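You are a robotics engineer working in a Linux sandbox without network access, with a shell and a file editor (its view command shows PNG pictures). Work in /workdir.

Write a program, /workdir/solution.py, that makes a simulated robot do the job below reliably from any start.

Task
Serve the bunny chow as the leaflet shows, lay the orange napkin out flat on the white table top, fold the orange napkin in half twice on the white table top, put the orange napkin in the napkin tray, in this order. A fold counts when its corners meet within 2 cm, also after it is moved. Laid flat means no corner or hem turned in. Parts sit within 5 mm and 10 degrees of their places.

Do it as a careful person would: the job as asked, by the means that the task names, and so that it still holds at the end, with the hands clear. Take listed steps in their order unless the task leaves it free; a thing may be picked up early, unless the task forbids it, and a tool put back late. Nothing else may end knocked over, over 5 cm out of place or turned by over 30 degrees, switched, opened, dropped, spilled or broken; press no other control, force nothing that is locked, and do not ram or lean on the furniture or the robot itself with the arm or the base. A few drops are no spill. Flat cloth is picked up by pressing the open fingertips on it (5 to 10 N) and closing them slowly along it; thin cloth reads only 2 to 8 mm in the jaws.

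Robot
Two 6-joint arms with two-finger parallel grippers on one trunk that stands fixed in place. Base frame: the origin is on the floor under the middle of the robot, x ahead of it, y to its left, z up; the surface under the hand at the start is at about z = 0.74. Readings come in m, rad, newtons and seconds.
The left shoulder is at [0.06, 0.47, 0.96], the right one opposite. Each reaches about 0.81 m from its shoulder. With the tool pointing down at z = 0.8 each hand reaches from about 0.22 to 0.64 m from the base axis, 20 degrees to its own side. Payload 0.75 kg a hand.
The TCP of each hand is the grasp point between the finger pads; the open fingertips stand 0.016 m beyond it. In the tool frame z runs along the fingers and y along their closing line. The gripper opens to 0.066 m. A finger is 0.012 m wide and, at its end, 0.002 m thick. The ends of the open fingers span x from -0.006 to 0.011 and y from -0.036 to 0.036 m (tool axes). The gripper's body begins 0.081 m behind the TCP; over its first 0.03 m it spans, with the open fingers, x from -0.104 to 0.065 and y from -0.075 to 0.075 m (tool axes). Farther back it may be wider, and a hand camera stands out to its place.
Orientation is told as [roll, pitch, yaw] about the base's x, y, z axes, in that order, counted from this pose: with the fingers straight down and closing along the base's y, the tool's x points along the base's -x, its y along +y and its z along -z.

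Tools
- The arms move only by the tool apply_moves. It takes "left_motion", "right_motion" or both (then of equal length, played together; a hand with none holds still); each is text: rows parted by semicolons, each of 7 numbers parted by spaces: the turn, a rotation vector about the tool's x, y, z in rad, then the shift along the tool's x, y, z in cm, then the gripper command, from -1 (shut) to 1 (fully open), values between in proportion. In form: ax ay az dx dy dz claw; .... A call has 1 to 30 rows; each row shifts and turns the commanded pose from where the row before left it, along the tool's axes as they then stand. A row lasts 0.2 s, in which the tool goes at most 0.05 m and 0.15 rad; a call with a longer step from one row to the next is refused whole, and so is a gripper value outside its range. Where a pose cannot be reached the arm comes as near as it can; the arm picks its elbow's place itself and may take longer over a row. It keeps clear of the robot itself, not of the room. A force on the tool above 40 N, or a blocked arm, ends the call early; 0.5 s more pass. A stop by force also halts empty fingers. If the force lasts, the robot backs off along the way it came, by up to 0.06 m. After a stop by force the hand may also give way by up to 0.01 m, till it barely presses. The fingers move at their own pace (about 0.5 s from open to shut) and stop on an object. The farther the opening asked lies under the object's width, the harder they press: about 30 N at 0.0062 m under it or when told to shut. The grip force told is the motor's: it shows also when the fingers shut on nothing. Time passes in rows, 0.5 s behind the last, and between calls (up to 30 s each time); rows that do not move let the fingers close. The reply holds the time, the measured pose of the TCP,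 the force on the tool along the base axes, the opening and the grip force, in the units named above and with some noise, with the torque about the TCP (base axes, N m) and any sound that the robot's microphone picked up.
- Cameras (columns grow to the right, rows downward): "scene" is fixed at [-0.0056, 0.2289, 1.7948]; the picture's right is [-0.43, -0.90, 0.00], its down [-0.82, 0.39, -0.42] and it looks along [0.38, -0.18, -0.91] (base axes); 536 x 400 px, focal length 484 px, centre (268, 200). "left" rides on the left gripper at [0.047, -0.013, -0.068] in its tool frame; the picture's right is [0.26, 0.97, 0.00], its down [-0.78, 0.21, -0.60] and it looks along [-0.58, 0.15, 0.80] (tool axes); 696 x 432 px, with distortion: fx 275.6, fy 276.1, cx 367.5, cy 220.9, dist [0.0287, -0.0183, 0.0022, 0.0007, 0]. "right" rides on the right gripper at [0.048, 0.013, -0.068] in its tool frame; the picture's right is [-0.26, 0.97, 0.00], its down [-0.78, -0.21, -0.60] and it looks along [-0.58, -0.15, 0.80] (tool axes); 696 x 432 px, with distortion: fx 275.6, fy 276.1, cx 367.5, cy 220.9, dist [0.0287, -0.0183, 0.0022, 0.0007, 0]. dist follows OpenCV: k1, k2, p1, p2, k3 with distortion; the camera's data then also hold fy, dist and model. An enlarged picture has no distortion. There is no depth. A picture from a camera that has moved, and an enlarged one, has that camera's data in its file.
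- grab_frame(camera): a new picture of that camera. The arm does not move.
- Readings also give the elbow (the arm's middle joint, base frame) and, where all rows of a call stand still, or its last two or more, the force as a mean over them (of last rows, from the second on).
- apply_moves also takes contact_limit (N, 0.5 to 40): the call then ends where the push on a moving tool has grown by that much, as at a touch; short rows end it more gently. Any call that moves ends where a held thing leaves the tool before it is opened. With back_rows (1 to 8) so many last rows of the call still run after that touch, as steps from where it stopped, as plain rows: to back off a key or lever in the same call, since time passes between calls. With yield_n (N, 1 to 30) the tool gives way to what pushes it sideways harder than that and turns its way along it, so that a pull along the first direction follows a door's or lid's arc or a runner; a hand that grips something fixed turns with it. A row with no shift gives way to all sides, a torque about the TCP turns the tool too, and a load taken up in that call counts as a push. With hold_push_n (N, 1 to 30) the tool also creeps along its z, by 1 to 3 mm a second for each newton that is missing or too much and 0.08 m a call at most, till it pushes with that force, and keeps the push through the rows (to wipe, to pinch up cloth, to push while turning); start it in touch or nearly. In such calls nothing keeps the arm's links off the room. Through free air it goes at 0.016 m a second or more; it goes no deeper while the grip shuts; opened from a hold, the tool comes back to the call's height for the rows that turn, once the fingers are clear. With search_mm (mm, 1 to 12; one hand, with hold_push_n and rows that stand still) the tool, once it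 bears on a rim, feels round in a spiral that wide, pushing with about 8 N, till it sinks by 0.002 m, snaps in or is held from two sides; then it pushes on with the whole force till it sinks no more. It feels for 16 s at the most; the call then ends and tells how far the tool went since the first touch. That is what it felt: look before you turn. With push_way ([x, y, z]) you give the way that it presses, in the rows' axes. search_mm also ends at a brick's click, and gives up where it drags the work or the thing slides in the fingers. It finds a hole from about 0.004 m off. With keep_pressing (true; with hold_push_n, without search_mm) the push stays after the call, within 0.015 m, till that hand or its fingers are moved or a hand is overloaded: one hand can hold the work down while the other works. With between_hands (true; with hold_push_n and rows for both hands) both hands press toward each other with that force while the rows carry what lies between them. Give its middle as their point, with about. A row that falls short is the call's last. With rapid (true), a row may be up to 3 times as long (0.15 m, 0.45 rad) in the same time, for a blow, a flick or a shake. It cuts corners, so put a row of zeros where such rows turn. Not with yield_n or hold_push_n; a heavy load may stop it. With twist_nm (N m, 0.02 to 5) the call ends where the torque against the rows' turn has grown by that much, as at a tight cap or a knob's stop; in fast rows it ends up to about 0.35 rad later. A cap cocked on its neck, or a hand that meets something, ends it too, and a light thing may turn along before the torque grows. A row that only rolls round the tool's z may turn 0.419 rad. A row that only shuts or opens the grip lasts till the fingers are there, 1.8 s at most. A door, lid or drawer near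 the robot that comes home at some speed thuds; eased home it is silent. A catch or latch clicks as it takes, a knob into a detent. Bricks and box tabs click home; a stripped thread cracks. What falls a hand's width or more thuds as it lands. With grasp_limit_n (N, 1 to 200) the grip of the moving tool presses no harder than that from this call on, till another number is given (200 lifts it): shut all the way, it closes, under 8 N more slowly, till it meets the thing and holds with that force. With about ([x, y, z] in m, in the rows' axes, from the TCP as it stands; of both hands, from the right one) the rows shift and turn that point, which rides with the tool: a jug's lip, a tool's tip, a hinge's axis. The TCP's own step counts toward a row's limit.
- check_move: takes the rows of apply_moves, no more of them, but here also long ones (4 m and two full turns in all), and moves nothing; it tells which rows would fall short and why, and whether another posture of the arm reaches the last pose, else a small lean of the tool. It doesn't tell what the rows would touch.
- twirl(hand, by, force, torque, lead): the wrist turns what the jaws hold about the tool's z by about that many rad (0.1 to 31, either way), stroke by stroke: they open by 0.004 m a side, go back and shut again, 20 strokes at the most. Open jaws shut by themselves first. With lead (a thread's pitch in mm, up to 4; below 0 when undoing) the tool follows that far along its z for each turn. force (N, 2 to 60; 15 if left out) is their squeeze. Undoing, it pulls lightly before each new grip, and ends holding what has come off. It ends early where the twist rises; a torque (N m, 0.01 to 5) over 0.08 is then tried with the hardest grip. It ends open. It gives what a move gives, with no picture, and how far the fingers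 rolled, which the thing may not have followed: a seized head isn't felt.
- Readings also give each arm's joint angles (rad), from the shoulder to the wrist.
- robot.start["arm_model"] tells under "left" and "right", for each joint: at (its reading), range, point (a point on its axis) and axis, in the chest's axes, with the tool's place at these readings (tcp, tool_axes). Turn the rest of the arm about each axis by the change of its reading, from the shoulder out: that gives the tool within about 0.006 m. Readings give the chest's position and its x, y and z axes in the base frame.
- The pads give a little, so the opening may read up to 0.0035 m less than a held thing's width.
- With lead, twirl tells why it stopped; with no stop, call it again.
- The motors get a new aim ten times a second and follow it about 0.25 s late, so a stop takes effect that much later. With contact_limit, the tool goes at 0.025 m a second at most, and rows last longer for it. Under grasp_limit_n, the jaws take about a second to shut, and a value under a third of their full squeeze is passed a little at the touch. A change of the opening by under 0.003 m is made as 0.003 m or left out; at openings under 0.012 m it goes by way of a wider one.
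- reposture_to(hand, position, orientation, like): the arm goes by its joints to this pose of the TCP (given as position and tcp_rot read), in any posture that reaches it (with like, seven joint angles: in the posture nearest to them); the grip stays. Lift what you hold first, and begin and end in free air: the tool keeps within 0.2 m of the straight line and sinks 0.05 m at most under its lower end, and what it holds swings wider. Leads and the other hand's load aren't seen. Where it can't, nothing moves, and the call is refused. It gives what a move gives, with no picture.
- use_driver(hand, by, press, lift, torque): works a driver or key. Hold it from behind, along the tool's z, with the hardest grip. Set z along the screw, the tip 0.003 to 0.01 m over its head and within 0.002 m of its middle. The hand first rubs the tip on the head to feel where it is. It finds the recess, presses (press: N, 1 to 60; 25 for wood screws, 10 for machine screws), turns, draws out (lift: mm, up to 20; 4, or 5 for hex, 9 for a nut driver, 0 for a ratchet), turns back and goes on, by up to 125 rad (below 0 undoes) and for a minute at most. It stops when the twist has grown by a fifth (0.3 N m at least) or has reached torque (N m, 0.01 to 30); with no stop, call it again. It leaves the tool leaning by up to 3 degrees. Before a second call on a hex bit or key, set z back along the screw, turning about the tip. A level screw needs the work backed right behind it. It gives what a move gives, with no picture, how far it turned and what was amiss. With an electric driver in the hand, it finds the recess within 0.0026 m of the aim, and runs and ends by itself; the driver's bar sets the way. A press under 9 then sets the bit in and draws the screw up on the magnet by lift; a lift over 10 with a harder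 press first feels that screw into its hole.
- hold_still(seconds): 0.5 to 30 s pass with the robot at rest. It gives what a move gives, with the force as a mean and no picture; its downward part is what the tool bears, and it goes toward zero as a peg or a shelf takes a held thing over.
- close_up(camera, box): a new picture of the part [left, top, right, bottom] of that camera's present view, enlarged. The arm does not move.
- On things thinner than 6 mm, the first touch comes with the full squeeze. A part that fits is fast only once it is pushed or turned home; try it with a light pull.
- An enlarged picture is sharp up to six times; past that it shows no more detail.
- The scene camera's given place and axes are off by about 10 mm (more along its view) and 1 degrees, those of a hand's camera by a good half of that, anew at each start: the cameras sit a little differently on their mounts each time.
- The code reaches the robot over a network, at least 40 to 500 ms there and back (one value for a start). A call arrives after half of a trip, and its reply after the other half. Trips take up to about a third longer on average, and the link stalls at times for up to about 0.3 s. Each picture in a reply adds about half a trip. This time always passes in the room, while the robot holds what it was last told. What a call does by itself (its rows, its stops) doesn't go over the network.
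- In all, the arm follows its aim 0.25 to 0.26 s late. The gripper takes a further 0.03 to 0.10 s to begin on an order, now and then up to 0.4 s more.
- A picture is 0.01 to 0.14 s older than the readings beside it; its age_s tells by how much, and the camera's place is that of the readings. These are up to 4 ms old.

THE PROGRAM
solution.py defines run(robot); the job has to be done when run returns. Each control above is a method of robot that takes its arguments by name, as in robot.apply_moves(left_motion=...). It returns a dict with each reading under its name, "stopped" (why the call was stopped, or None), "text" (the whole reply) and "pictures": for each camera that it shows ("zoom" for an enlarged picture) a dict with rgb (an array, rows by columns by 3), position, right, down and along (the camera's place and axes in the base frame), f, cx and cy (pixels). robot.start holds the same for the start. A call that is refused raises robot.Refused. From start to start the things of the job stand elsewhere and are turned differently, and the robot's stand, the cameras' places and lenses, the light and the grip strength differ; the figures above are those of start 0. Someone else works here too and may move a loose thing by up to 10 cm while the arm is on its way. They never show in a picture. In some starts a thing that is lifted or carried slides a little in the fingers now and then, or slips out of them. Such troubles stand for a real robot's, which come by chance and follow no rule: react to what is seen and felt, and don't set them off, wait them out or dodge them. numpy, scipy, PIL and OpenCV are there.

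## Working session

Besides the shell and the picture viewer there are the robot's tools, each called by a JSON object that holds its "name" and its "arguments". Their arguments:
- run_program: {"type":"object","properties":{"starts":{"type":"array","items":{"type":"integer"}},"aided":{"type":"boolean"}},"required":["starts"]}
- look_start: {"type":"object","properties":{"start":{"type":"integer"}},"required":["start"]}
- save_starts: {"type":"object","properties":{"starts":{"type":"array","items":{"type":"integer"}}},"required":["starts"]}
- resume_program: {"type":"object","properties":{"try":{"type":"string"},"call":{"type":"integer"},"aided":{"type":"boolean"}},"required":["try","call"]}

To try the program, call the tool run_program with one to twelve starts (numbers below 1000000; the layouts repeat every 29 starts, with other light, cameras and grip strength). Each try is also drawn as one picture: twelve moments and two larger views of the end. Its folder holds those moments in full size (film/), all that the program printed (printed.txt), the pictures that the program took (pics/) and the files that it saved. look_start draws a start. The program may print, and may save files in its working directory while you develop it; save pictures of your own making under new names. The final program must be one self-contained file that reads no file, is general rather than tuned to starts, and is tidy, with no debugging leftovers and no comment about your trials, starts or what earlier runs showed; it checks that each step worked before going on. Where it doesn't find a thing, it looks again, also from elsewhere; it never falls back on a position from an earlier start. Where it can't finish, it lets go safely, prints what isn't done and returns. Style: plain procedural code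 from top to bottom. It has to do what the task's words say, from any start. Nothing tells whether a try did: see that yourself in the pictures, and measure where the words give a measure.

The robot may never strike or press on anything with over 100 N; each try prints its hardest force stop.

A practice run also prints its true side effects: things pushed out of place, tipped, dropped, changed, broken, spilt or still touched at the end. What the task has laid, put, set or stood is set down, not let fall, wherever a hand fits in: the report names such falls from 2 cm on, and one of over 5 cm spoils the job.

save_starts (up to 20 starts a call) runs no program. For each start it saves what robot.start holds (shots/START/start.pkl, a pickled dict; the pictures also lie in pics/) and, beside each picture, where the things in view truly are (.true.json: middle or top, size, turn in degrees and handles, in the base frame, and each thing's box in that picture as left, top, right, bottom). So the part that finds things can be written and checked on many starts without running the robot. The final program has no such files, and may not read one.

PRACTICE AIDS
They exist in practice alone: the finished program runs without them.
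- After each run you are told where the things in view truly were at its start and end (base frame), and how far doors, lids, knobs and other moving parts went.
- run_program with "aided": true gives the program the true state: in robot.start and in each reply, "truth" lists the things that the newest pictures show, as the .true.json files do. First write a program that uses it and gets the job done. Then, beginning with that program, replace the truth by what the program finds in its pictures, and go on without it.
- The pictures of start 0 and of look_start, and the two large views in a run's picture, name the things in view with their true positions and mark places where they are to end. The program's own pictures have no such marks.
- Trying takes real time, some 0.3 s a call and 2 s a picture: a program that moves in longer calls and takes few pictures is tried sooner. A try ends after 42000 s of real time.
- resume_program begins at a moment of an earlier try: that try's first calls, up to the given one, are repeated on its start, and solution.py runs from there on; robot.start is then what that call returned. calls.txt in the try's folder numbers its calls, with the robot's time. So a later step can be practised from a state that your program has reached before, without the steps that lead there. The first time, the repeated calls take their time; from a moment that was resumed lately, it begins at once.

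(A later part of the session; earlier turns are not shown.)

View /workdir/v/a.png

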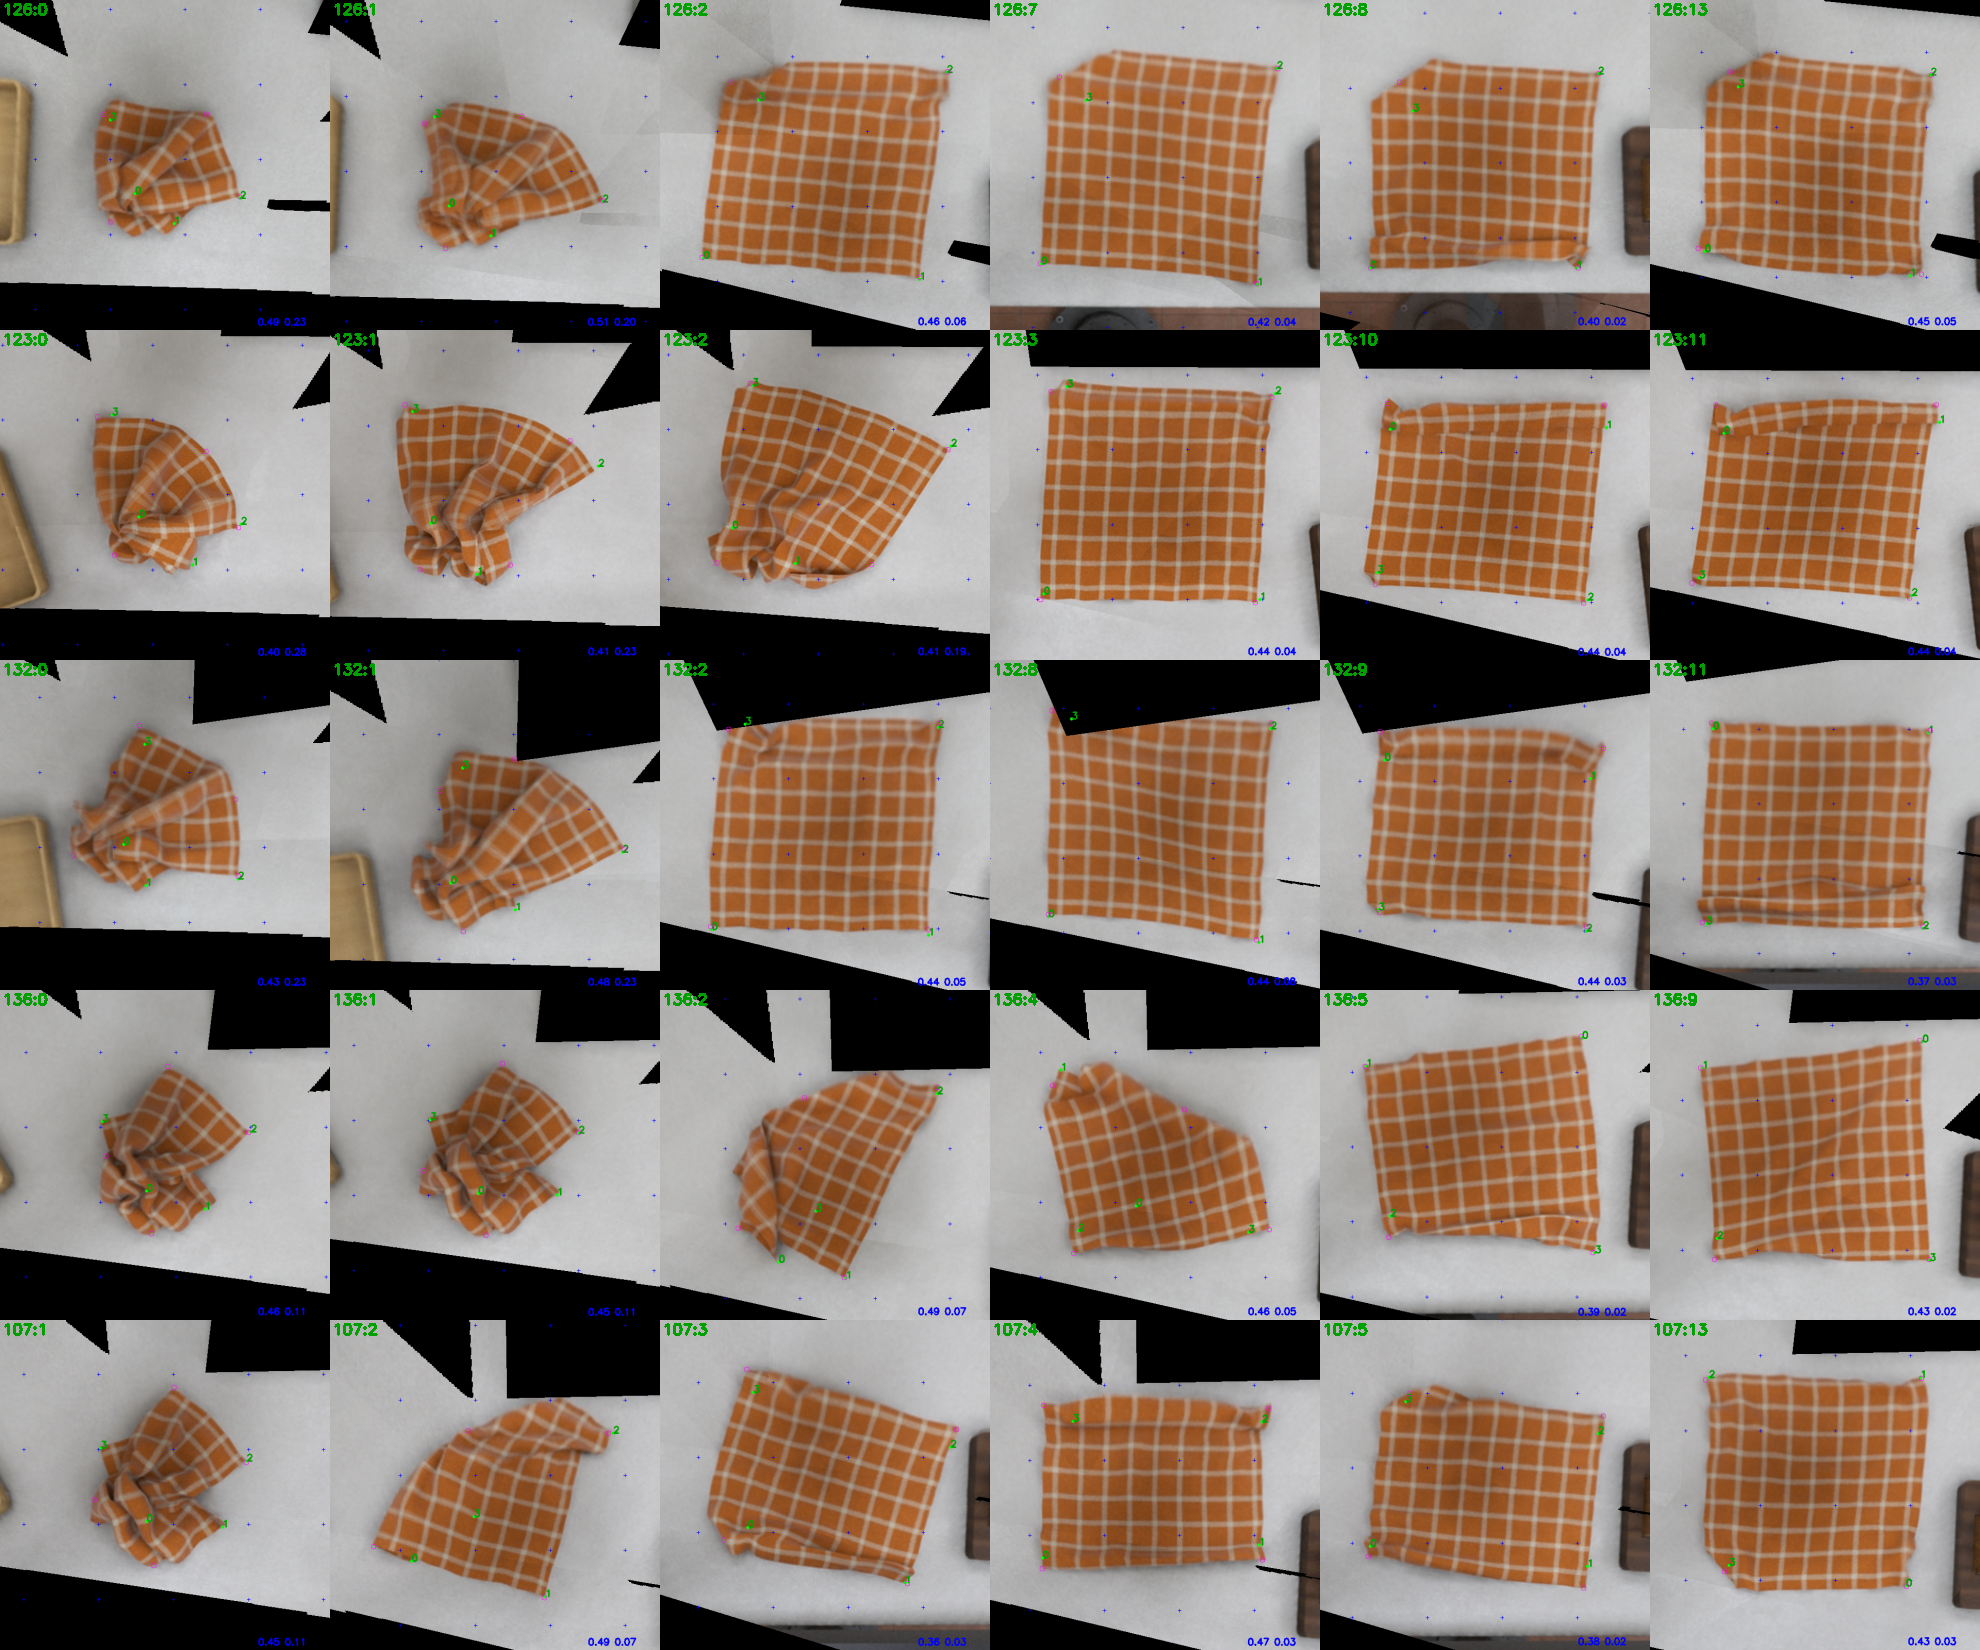

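```bash
cd /workdir && ls && wc -l src/*.py && cat build.sh
```

```text
D0.pkl
D15.pkl
D17.pkl
D8.pkl
__pycache__
bak1
build.sh
cal.py
cams4.pkl
costs.py
dev_hooks.py
dv.py
e1.py
e10.py
e11.py
e12.py
e13.py
e14.py
e15.py
e16.py
e17.py
e18.py
e19.py
e2.py
e20.py
e21.py
e22.py
e23.py
e24.py
e25.py
e26.py
e27.py
e28.py
e29.py
e3.py
e30.py
e31.py
e32.py
e33.py
e34.py
e35.py
e36.py
e37.py
e38.py
e39.py
e4.py
e40.py
e41.py
e42.py
e43.py
e44.py
e45.py
e46.py
e47.py
e48.py
e49.py
e5.py
e50.py
e51.py
e52.py
e53.py
e54.py
e55.py
e56.py
e57.py
e58.py
e59.py
e6.py
e60.py
e61.py
e62.py
e63.py
e64.py
e65.py
e66.py
e67.py
e68.py
e69.py
e7.py
e70.py
e71.py
e72.py
e73.py
e74.py
e75.py
e76.py
e77.py
e78.py
e79.py
e8.py
e80.py
e81.py
e82.py
e83.py
e84.py
e9.py
ex.py
ex_cloth.py
lay.py
lib.py
lv.py
m.sh
mg.py
mont.py
mt.py
off.py
pics
runs
shots
show.sh
sm.py
solution.py
src
src_bak_0015
src_bak_0100
src_bak_0150
src_bak_0300
src_bak_0310
src_bak_0600
src_bak_1100
src_bak_1850
src_bak_2140
src_bak_2200
src_bak_2230
src_bak_2320
src_old_1206
start0
stops.py
stripes.py
t1.py
t10.py
t11.py
t12.py
t13.py
t14.py
t15.py
t16.py
t17.py
t18.py
t19.py
t2.py
t20.py
t21.py
t22.py
t23.py
t24.py
t25.py
t26.py
t27.py
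t28.py
t3.py
t30.py
t31.py
t32.py
t33.py
t34.py
t4.py
t40.py
t41.py
t42.py
t43.py
t44.py
t45.py
t46.py
t47.py
t48.py
t49.py
t4b.py
t5.py
t56.py
t57.py
t58.py
t59.py
t6.py
t60.py
t61.py
t62.py
t63.py
t64.py
t65.py
t66.py
t67.py
t68.py
t69.py
t7.py
t70.py
t71.py
t72.py
t73.py
t74.py
t75.py
t76.py
t77.py
t78.py
t79.py
t8.py
t80.sh
t81.py
t82.py
t9.py
undef.py
v
xl.py
zip.py
   302 src/p1_arms.py
   449 src/p2_sight.py
   166 src/p3_survey.py
   129 src/p4_room.py
   543 src/p5_serve.py
    73 src/p6_board.py
   418 src/p7_napkin.py
   390 src/p8_fold.py
   112 src/p9_run.py
  2582 total
#!/bin/bash
# build.sh [experiment files]: concatenates the sources into solution.py; with none, the final program
cd /workdir
if [ -n "$1" ]; then cat src/p*.py dev_hooks.py "$@" > solution.py; else cat src/p*.py | grep -v '#D$' > solution.py; fi
cat src/p*.py | grep -v '#D$' > lib.py; python3 -m py_compile solution.py lib.py
```

```bash
cd /workdir && cat src/p7_napkin.py
```

```text
# ---------------------------------------------------------------- seeing the napkin

def cloth_map(views, middle, radius, step):
    """A grid of points on the table, and how much each looks like the napkin; NaN where it is not seen."""
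    points = at_height(grid(middle - radius, middle + radius, step), TABLE + 0.002)
    like = from_above(views, [likeness(view, "cloth") for view in views], points)
    for name in ("board", "tray"):
        like[distance_to(name, points)[0] < 0.004] = 0.0
    return points[..., :2], like


def find_corners(views, middle, radius, step=0.002):
    """Square corners of the cloth that lie flat on the table, as rows of [x, y, the way inward, score]."""
    half = int(0.04 / step)
    points, like = cloth_map(views, middle, radius + half * step, step)
    like, points = np.nan_to_num(like, nan=0.5), points[half:-half, half:-half]
    offsets, angles, scores = grid((-half * step,) * 2, ((half + 0.5) * step,) * 2, step), np.arange(0, 2 * np.pi, 0.08), []
    for angle in angles:
        u, v = offsets @ way(angle - np.pi / 4), offsets @ way(angle + np.pi / 4)
        zones = [(like, (np.minimum(u, v) > 0.001) & (np.maximum(u, v) < 0.009))]
        for across, along in ((u, v), (v, u)):
            zones += [(image, (np.abs(across - side) < 0.002) & (np.abs(along - 0.018) < 0.018)) for image, side in ((like, 0.003), (1 - like, -0.003))]
        scores.append(np.prod([cv2.matchTemplate(image, (zone / zone.sum()).astype(np.float32), cv2.TM_CCORR) for image, zone in zones], 0))
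    best, inward = np.max(scores, 0), angles[np.argmax(scores, 0)]
    peaks = (best == ndimage.maximum_filter(best, half)) & (best > 0.3)
    return np.c_[points[peaks], inward[peaks], best[peaks]][np.argsort(-best[peaks])]


def see_napkin():
    """Look down on the napkin until all of its outline has been seen.  Gives the pictures, or None."""
    for shift in (None, 0.03, -0.04):
        if shift or JOB["cloth"] is None:
            for hand in HANDS:
                travel(hand, overview_poses(hand, (shift or 0.0) * SIDE[hand])[0])
            JOB["cloth"] = find_cloth(overview(HANDS, shift or 0.0), (0.15, -0.4), (0.8, 0.7))
        if JOB["cloth"] is None:
            continue
        middle = (JOB["cloth"].min(0) + JOB["cloth"].max(0)) / 2
        views, targets = [], [middle + [0.06, -0.03], middle + [-0.06, 0.0]]
        while targets and len(views) < 5:
            views.append(look_at("left", targets.pop(), 0.35))
            JOB["cloth"] = find_cloth(views, middle - 0.3, middle + 0.3, 0.002)
            if JOB["cloth"] is not None and not targets:
                around = at_height(JOB["cloth"] + 0.012 * unit(JOB["cloth"] - JOB["cloth"].mean(0)), TABLE)
                hidden = np.isnan(from_above(views, [likeness(view, "table") for view in views], around[None])[0])
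                hidden &= ~behind_leaflet(views[0]["eye"], around)
                targets = [around[hidden][hidden.sum() // 2]] if hidden.sum() > 2 else []
        if JOB["cloth"] is not None:
            return views
    return None


DIAGONAL = 0.416


def cloth_box():
    """The middle and the turn of the smallest rectangle around the napkin."""
    middle, _, degrees = cv2.minAreaRect((JOB["cloth"] * 1000).astype(np.float32))
    return np.r_[np.array(middle) / 1000, wrap(np.radians(degrees), np.pi / 2)]


def cloth_share():
    """The share of its full area that the napkin covers."""
    return cv2.contourArea((JOB["cloth"] * 1000).astype(np.float32)) / (1000 * NAPKIN) ** 2


def spread_corners(views):
    """The corners of the spread napkin: far left, near left, near right, far right.
    For one that is turned in, the middle of the fold stands in with a score of 0."""
    box = cloth_box()
    found, corners = find_corners(views, box[:2], 0.24), []
    for outward in box[2] + np.pi / 4 + np.arange(4) * np.pi / 2:
        out, aside = own_frame(np.r_[box[:2], outward], JOB["cloth"]).T
        tip = JOB["cloth"][out.argmax()]
        near = found[(length(found[:, :2] - tip) < 0.016) & (np.abs(wrap(found[:, 2] - outward - np.pi)) < 0.5) & (found[:, 3] > 0.4)]
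        corners.append(near[0] if len(near) else np.r_[JOB["cloth"][(out - 0.25 * np.abs(aside)).argmax()], outward + np.pi, 0.0])
    return np.array(corners)


def side_lengths(corners):
    return np.sort(length(corners[:, :2] - np.roll(corners[:, :2], 1, 0)))


def blunt_corners():
    """Where the napkin's outline juts out, as rows like those of find_corners: a corner may be turned in there."""
    hull = cv2.approxPolyDP(cv2.convexHull((JOB["cloth"] * 1000).astype(np.float32)), 11, True)[:, 0] / 1000
    inward = unit(np.roll(hull, 1, 0) - hull) + unit(np.roll(hull, -1, 0) - hull)
    return np.c_[hull, heading(inward), 0.1 * length(inward)][length(inward) > 0.7]


def heap_corners(views):
    """The true corners that show on the crumpled napkin, and the blunt ones between them."""
    found = find_corners(views, JOB["cloth"].mean(0), 0.24)[:8]
    return np.vstack([found, *(corner for corner in blunt_corners() if (length(found[:, :2] - corner[:2]) > 0.03).all())])


def choose_corners(views, lifts, facing):
    """The corners to lift the napkin by, for each hand, and whether they end its far (1) or near (-1) hem; the hem that was
    held last is shunned.  The more lifts were in vain, the more is left to chance, and now and then one hand shakes the napkin out."""
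    spread = cloth_share() > 0.6
    found = spread_corners(views) if spread else heap_corners(views)
    farness = -0.6 * facing * min(lifts, 3) + 0.2 if spread else 5 / (1 + lifts ** 2)
    merit = found[:, 3] + farness * found[:, 0] + JOB["dice"].normal(0, 0.05 * min(lifts, 5), len(found))
    print('   found', found.round(2).tolist())  #D
    pairs = [(merit[i] + merit[j] + 6 * min(length(a - b), 0.24) + a[1] - b[1], i, j) for i, a in enumerate(found[:, :2])
             for j, b in enumerate(found[:, :2]) if 0.13 < length(a - b) < NAPKIN + 0.02 and a[1] - b[1] > 0.3 * length(a - b)]
    if not pairs or (lifts + 1) % (6 if spread else 4) == 0:
        corner = found[merit.argmax()]
        return {"left" if corner[1] > JOB["spot"][1] - 0.05 else "right": corner}, 1
    left, right = found[list(max(pairs)[1:])]
    aside = own_frame(np.r_[left[:2], heading(right[:2] - left[:2])], JOB["cloth"].mean(0))[1]
    return {"left": left, "right": right}, 1 if aside < 0 else -1


# ---------------------------------------------------------------- handling the napkin

TIME_ALLOWED = 1250.0
MOST_LIFTS = 16
PINCH = 0.036
INSET = np.array([0.03, 0.005])
RETRIES = ((0.0, 0.0), (0.003, 0.3), (0.003, -0.3), (0.007, 0.0))
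LEAN = -0.45
# The way of a hand that lets the napkin hang and draws it down: how far ahead of the napkin's place it is, and its height.
HANGING = np.array([(-0.11, 0.31), (-0.163, 0.29), (-0.078, 0.188), (0.022, 0.104), (0.128, 0.05), (0.122, 0.02)])


def cloth_pose(hand, point, height, yaw, opening=0.0, lean=0.0):
    """The pose nearest to this lean that reaches this point with this yaw, and its cost.  For a pinch, the fingertips are level."""
    angles = combinations(np.arange(-0.9, 0.91, 0.075) if opening < PINCH / 2 else [0.0], np.arange(-0.9, 0.91, 0.075), [yaw])
    poses = unwound(hand, np.c_[np.tile(at_height(point, TABLE + height), (len(angles), 1)), angles])
    cost = awkwardness(hand, poses, np.full(len(poses), opening), ["heap"]) + (angles[:, :2] - [0, lean]) ** 2 @ [4 + 800 * opening, 4]
    return poses[cost.argmin()], cost.min()


def holds(hands):
    return all(gap(hand) > 0.001 for hand in hands)


def close_along(openings):
    """Close the fingers slowly to these openings while the hands creep, which keeps them closing evenly against the cloth."""
    rows = int(max(gap(hand) - opening for hand, opening in openings.items()) / 0.006) + 1
    return play({hand: [np.r_[raised(ARM[hand]["goal"], 0.0001 * step), gap(hand) + (opening - gap(hand)) * step / rows]
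                        for step in range(1, rows + 1)] for hand, opening in openings.items()})


def gather(poses, openings, rests):
    """Press the open fingertips on the cloth and close them along it to the openings that are to remain: a ridge rises between them."""
    for hand in poses:
        ARM[hand]["opening"] = openings[hand]
    glide({hand: raised(pose, 0.04) for hand, pose in poses.items()}, pace=0.015, grasp_limit_n=200)
    lower(poses, [0.022, 0.01, 0.003])
    for _ in range(3):
        press(poses, 7.0, 0.012)
        print('   touch', *[(str(((where(h) - poses[h]) * 1e3).round()[:3].astype(int)) + ' %.0fN %.0f' % (push_felt(h), gap(h) * 1e3)) for h in poses], end='')  #D
        if close_along(rests) or all(gap(hand) < rest + 0.004 for hand, rest in rests.items()):
            break
    print(' loose', [round(gap(h) * 1e3) for h in poses], end='')  #D


def shut(hands):
    """Shut the fingers on the ridge between them.  True if all hands hold it."""
    if max(map(gap, hands)) > 0.017:
        close_along(dict.fromkeys(hands, 0.013))
    for _ in range(3):
        play({hand: [np.r_[raised(ARM[hand]["goal"], 0.0001), 0.0]] for hand in hands})
        if all(JOB["reply"][hand + "_grasp_force"] > 15 or gap(hand) < 0.004 for hand in hands):
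            break
    print(' gap', [(gap(h), round(JOB['reply'][h + '_grasp_force'])) for h in hands], _, [round((where(h)[2] - TABLE) * 1e3) for h in hands])  #D
    return holds(hands)


def lift_off(hands, height=0.07):
    glide({hand: raised(where(hand), height) for hand in hands}, pace=0.015)
    for hand in hands:
        renew_aim(hand)


def smooth_down(poses, shift=(0.0, 0.0)):
    """Set the pinched cloth down, and stroke the pinch flat with the fingers, which open as the hands go on by this shift."""
    lower(poses, [0.014, 0.003])
    press(poses, 4.0, 0.012)
    steps = np.linspace(0.3, 1, 8)[:, None]
    play({hand: np.r_[ARM[hand]["goal"], 0.0] + steps * np.r_[shift, 0, 0, 0, 0, PINCH + 0.01] for hand in poses})
    lift_off(poses)


def hover(poses):
    """Bring the open hands over these poses; a hand that has none goes out of the way."""
    for hand in HANDS:
        if hand not in poses:
            park(hand)
    for hand in sorted(poses, key=lambda hand: abs(ARM[hand]["goal"][1])):
        travel(hand, raised(backed(poses[hand], 0.06), 0.02), OPENING, skip=["heap"])


def closer_corner(hand, corner):
    """A corner as this hand's own camera shows it; the corner as given if only cloth is seen there, else None."""
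    view = look(hand)
    found = find_corners([view], corner[:2], 0.02)
    if len(found) and found[0, 3] > 0.45 and abs(wrap(found[0, 2] - corner[2])) < 0.5:
        print('   corner', hand, (found[0] - corner).round(3))  #D
        return found[0]
    like = np.nan_to_num(cloth_map([view], corner[:2] + 0.03 * way(corner[2]), 0.01, 0.002)[1], nan=1.0).mean()
    print('   no corner', hand, like, found[:1])  #D
    return corner if like > 0.5 else None


def corner_pose(hand, corner, facing):
    """The pose and cost of a pinch at this corner whose ridge runs about along the hem to the other hand.
    After a pinch that has missed, the next is set farther in and turned another way."""
    hem, side = corner[2] + np.array([1, -1]) * facing * SIDE[hand] * np.pi / 4
    (deeper, rather), plans = RETRIES[ARM[hand]["misses"] % len(RETRIES)], []
    for twist in np.arange(-0.6, 0.61, 0.15):
        inset = INSET + deeper + PINCH / 2 * np.abs([np.sin(twist), np.cos(twist)])
        pose, cost = cloth_pose(hand, corner[:2] + inset @ way(np.array([hem, side])), 0.0, hem + twist, PINCH, LEAN)
        plans.append((pose, cost + 4 * abs(twist - rather * facing * SIDE[hand])))
    return min(plans, key=lambda plan: plan[1])


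def slide(route, opening=0.0, firm=()):
    """Press the fingertips on the cloth at the first of these poses, those of a firm hand harder, and slide them through the others."""
    hover(route[0])
    glide({hand: raised(pose, 0.04) for hand, pose in route[0].items()}, pace=0.015, opening=opening)
    lower(route[0], [0.022, 0.012, 0.004])
    for poses in route[1:]:
        press(poses, 4.0, 0.012)
        press(firm, 10.0, 0.012)
        glide({hand: raised(pose, 0.003) for hand, pose in poses.items()}, pace=0.01, fine=True)
    lift_off(route[0])


def stroke(start, shift):
    """Draw this point of the cloth along the table, with the hand that reaches it best."""
    plans = []
    for hand in HANDS:
        yaw = bearing(hand, start + shift / 2)
        (first, first_cost), (last, last_cost) = (cloth_pose(hand, point, 0.0, yaw) for point in (start, start + shift))
        plans.append((first_cost + last_cost, hand, first, last))
    cost, hand, first, last = min(plans, key=lambda plan: plan[0])
    print('   stroke', hand, round(cost, 1), first[:2], shift)  #D
    if cost < 100:
        slide([{hand: first}, {hand: last}])


def outward_stroke(hand, corner, inward, pull, nearest=0.016):
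    """The first and last pose of a fingertip that draws this corner outward, from as near to it as the hand reaches."""
    plans = []
    for inset, twist in combinations([nearest, 0.04, 0.07, 0.1], [-0.8, 0.0, 0.8]):
        last, cost = cloth_pose(hand, corner + (inset - pull) * inward, 0.0, bearing(hand, corner) + twist)
        first = last + np.r_[pull * inward, 0, 0, 0, 0]
        plans.append((cost + strain(hand, first) + 150 * inset, first, last))
    print('   pull', hand, round(min(p[0] for p in plans), 1), round(pull, 3))  #D
    return min(plans, key=lambda plan: plan[0])[1:]


def tighten(corners, diagonal, rather):
    """Draw the ridges out of the napkin: two fingertips pull the ends of its slacker diagonal apart; of two alike, rather this one."""
    slacks = diagonal - length(corners[:2, :2] - corners[2:, :2])
    first = (slacks + 0.012 * (corners[:2, 3] * corners[2:, 3] == 0) + 0.008 * (np.arange(2) == rather)).argmax()
    ends, pull = corners[[first, first + 2]], np.clip(slacks[first] / 2 + 0.004, 0.008, 0.028)
    across = ends[1, :2] - ends[0, :2]
    strokes = {hand: outward_stroke(hand, end[:2], SIDE[hand] * unit(across), pull) for hand, end in zip(HANDS, ends)}
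    slide([{hand: strokes[hand][step] for hand in HANDS} for step in (0, 1)])


def brush_out(corners, nearest):
    """From so near, stroke a fingertip out over the tip that is curled in, while the other hand holds the opposite corner down."""
    worst = corners[:, 3].argmin()
    hand, (tip, opposite) = HANDS[worst // 2], corners[[worst, worst - 2], :2]
    strokes = {hand: outward_stroke(hand, tip, unit(opposite - tip), nearest + 0.02, nearest),
               other(hand): outward_stroke(other(hand), opposite, unit(tip - opposite), 0.003, 0.03)}
    slide([{side: strokes[side][step] for side in HANDS} for step in (0, 1)], 0.006, [other(hand)])


def work_place(yaw):
    """Where the napkin is to lie for both hands to reach it, turned so."""
    return np.r_[JOB["spot"][0], min(JOB["spot"][1], 0.0) if yaw else JOB["spot"][1], yaw]


def is_astray(yaw):
    """True if the napkin lies too far from its place, or too much askew."""
    off = cloth_box() - work_place(yaw)
    return length(off[:2]) > 0.05 or abs(wrap(off[2], np.pi / 2)) > 0.25


def shift_napkin(yaw, new_yaw):
    """Slide the napkin to its place and turn it from about one yaw to another, with a fingertip of each hand."""
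    places = np.linspace(cloth_box() + [0.0, 0.0, yaw], work_place(new_yaw), 7 if new_yaw != yaw else 4)
    slide([{hand: cloth_pose(hand, laid([0.0, SIDE[hand] * 0.12], place), 0.0, place[2] + np.pi / 2)[0] for hand in HANDS} for place in places])
    JOB["cloth"] = places[-1, :2] + circle(0.1)


def unroll(facing):
    """Slide the spread napkin away from its far (1) or near (-1) hem, and back: what is turned under there clings to the table and rolls out."""
    for aheads in ([-0.06, -0.09, -0.12], [0.02, 0.042, 0.064]):
        places = cloth_box() + np.outer(aheads, [facing, 0.0, 0.0])
        slide([{hand: cloth_pose(hand, laid([0.0, SIDE[hand] * 0.11], place), 0.0, np.pi / 2)[0] for hand in HANDS} for place in places])
        nap('   unroll %d' % facing)  #D


def poses_over_spot(hands, ahead, aside, height, opening=0.0):
    """These hands, leaning outward, so far ahead of the middle of the napkin's place and each so far to its own side."""
    return {hand: cloth_pose(hand, JOB["spot"] + [ahead, SIDE[hand] * aside], height, -SIDE[hand] * np.pi / 2, opening, LEAN)[0] for hand in hands}


def hands_span():
    return length(where("left")[:2] - where("right")[:2])


def hang_taut(ahead, height):
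    """Lift the napkin and part the hands until the hem between them holds them back.  Gives the span at which it is just taut."""
    start = min(0.2, hands_span())
    glide(poses_over_spot(HANDS, ahead, start / 2, height), pace=0.02)
    for span in np.arange(start + 0.008, 0.33, 0.008):
        if not holds(HANDS):
            break
        creep(poses_over_spot(HANDS, ahead, span / 2, height))
        if span - hands_span() > 0.0035:
            break
    return hands_span() - 0.004


def hang_and_lay(hands, facing):
    """Let the napkin hang free from the corners in hand and draw it down onto its place:
    by two corners along a side, by one along the diagonal."""
    span = hang_taut(HANGING[0][0] * facing, HANGING[0][1]) if len(hands) == 2 else None
    print('   span', span, [gap(h) for h in HANDS]); nap()  #D
    hands = [hand for hand in hands if holds([hand])]
    for hand in HANDS:
        if hand not in hands:
            park(hand)
    if not hands:
        JOB["cloth"] = None
        return
    ahead, height = HANGING.T
    steps = np.c_[ahead * facing, np.full(len(ahead), span / 2), height] if len(hands) == 2 else np.c_[ahead, ahead, 1.3 * height]
    route = [poses_over_spot(hands, *step) for step in steps]
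    glide({hand: [poses[hand] for poses in route[:-1]] for hand in hands}, pace=0.02)
    glide(route[-1], pace=0.01)
    nap()  #D
    smooth_down(poses_over_spot(hands, *steps[-1, :2], 0.0, PINCH / 3), (0.023 * np.sign(steps[-1, 0]), 0.0))
    JOB["cloth"] = JOB["spot"] + circle(0.1)


def take_corners(corners, facing, skim=0.0):
    """Pinch these corners, each with its hand, and lift them a little.  True if all are still held.
    To take the upper of two layers alone, the fingers shut so much higher, on the top of the ridge."""
    hover({hand: corner_pose(hand, corner, facing)[0] for hand, corner in corners.items()})
    seen = {hand: closer_corner(hand, corner) for hand, corner in corners.items()}
    if any(corner is None for corner in seen.values()):
        return False
    poses = {hand: corner_pose(hand, corner, facing)[0] for hand, corner in seen.items()}
    print('   take', poses)  #D
    gather(poses, dict.fromkeys(poses, PINCH), dict.fromkeys(poses, 0.013))
    if skim:
        creep({hand: raised(where(hand), skim) for hand in poses})
    if shut(poses):
        glide({hand: raised(where(hand), 0.09) for hand in poses}, pace=0.015)
        nap('   tested %s %s' % (skim, [gap(h) for h in poses]))  #D
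    for hand in poses:
        ARM[hand]["misses"] = 0 if holds([hand]) else ARM[hand]["misses"] + 1
    if holds(poses) and (not skim or max(map(gap, poses)) < 0.00215):
        return True
    smooth_down(poses)
    return False


def time_left():
    return TIME_ALLOWED - JOB["reply"]["time"]


def lift_anew(views, lifts, facing, turn_over):
    """Lift the napkin by its corners and lay it down, turned over if so wished; a corner that is hard to reach is only drawn nearer.
    Gives the side on which the hem that was held comes to lie."""
    corners, facing = choose_corners(views, lifts, facing)
    print('   pair', facing, {h: c.round(3) for h, c in corners.items()}, turn_over)  #D
    cost, hand = max((corner_pose(hand, corner, facing)[1], hand) for hand, corner in corners.items())
    if cost > 3:
        start = corners[hand][:2] + 0.02 * way(corners[hand][2])
        stroke(start, np.clip(JOB["spot"] + [0.05 * facing, SIDE[hand] * 0.12] - start, -0.08, 0.08))
    elif take_corners(corners, facing):
        facing = -facing if turn_over else facing
        hang_and_lay(list(corners), facing)
    return facing


def lay_flat():
    """Spread the napkin on its place.  Gives the pictures in which it is seen to lie flat there, or None.
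    The very tip of a corner may stay curled only after it has been brushed from both faces."""
    pulls, brushes, lifts, facing = 0, 0, 0, 1
    while lifts < MOST_LIFTS and time_left() > 0:
        views = see_napkin()
        if views is None:
            return None
        corners, share = spread_corners(views), cloth_share()
        slack, shortest = DIAGONAL - length(corners[:2, :2] - corners[2:, :2]).min(), side_lengths(corners)[0]
        taut, curled = share > 0.935 - 0.004 * pulls and slack < 0.01 + 0.002 * pulls, corners[:, 3].min() == 0
        turned_in = shortest < 0.2855 - 0.002 * max(JOB["brushes"] - 4, 0) or (curled and JOB["brushes"] < 4)
        nap('LAY share %.3f slack %.0f side %.0f %s' % (share, slack * 1e3, shortest * 1e3, corners[:, 3].round(2))); topmap('lay', views, cloth_box()[:2], marks=corners[:, :2])  #D
        pulls += 1
        if share > 0.75 and pulls < 7 and is_astray(0.0):
            shift_napkin(0.0, 0.0)
        elif taut and not turned_in:
            return views
        elif taut and curled and brushes < 2:
            print('   brush', JOB['reply']['time'])  #D
            brush_out(corners, (0.02, 0.008)[brushes])
            brushes, JOB["brushes"] = brushes + 1, JOB["brushes"] + 1
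        elif turned_in and share > 0.83 and pulls == 3 and not brushes:
            unroll(facing)
        elif share > min(0.72 + 0.03 * pulls, 0.88) and pulls < 6 + brushes and not (taut and curled):
            tighten(corners, DIAGONAL, pulls % 2)
        else:
            facing = lift_anew(views, lifts, facing, brushes > 0)
            pulls, brushes, lifts = 0, 0, lifts + 1
    return None
```

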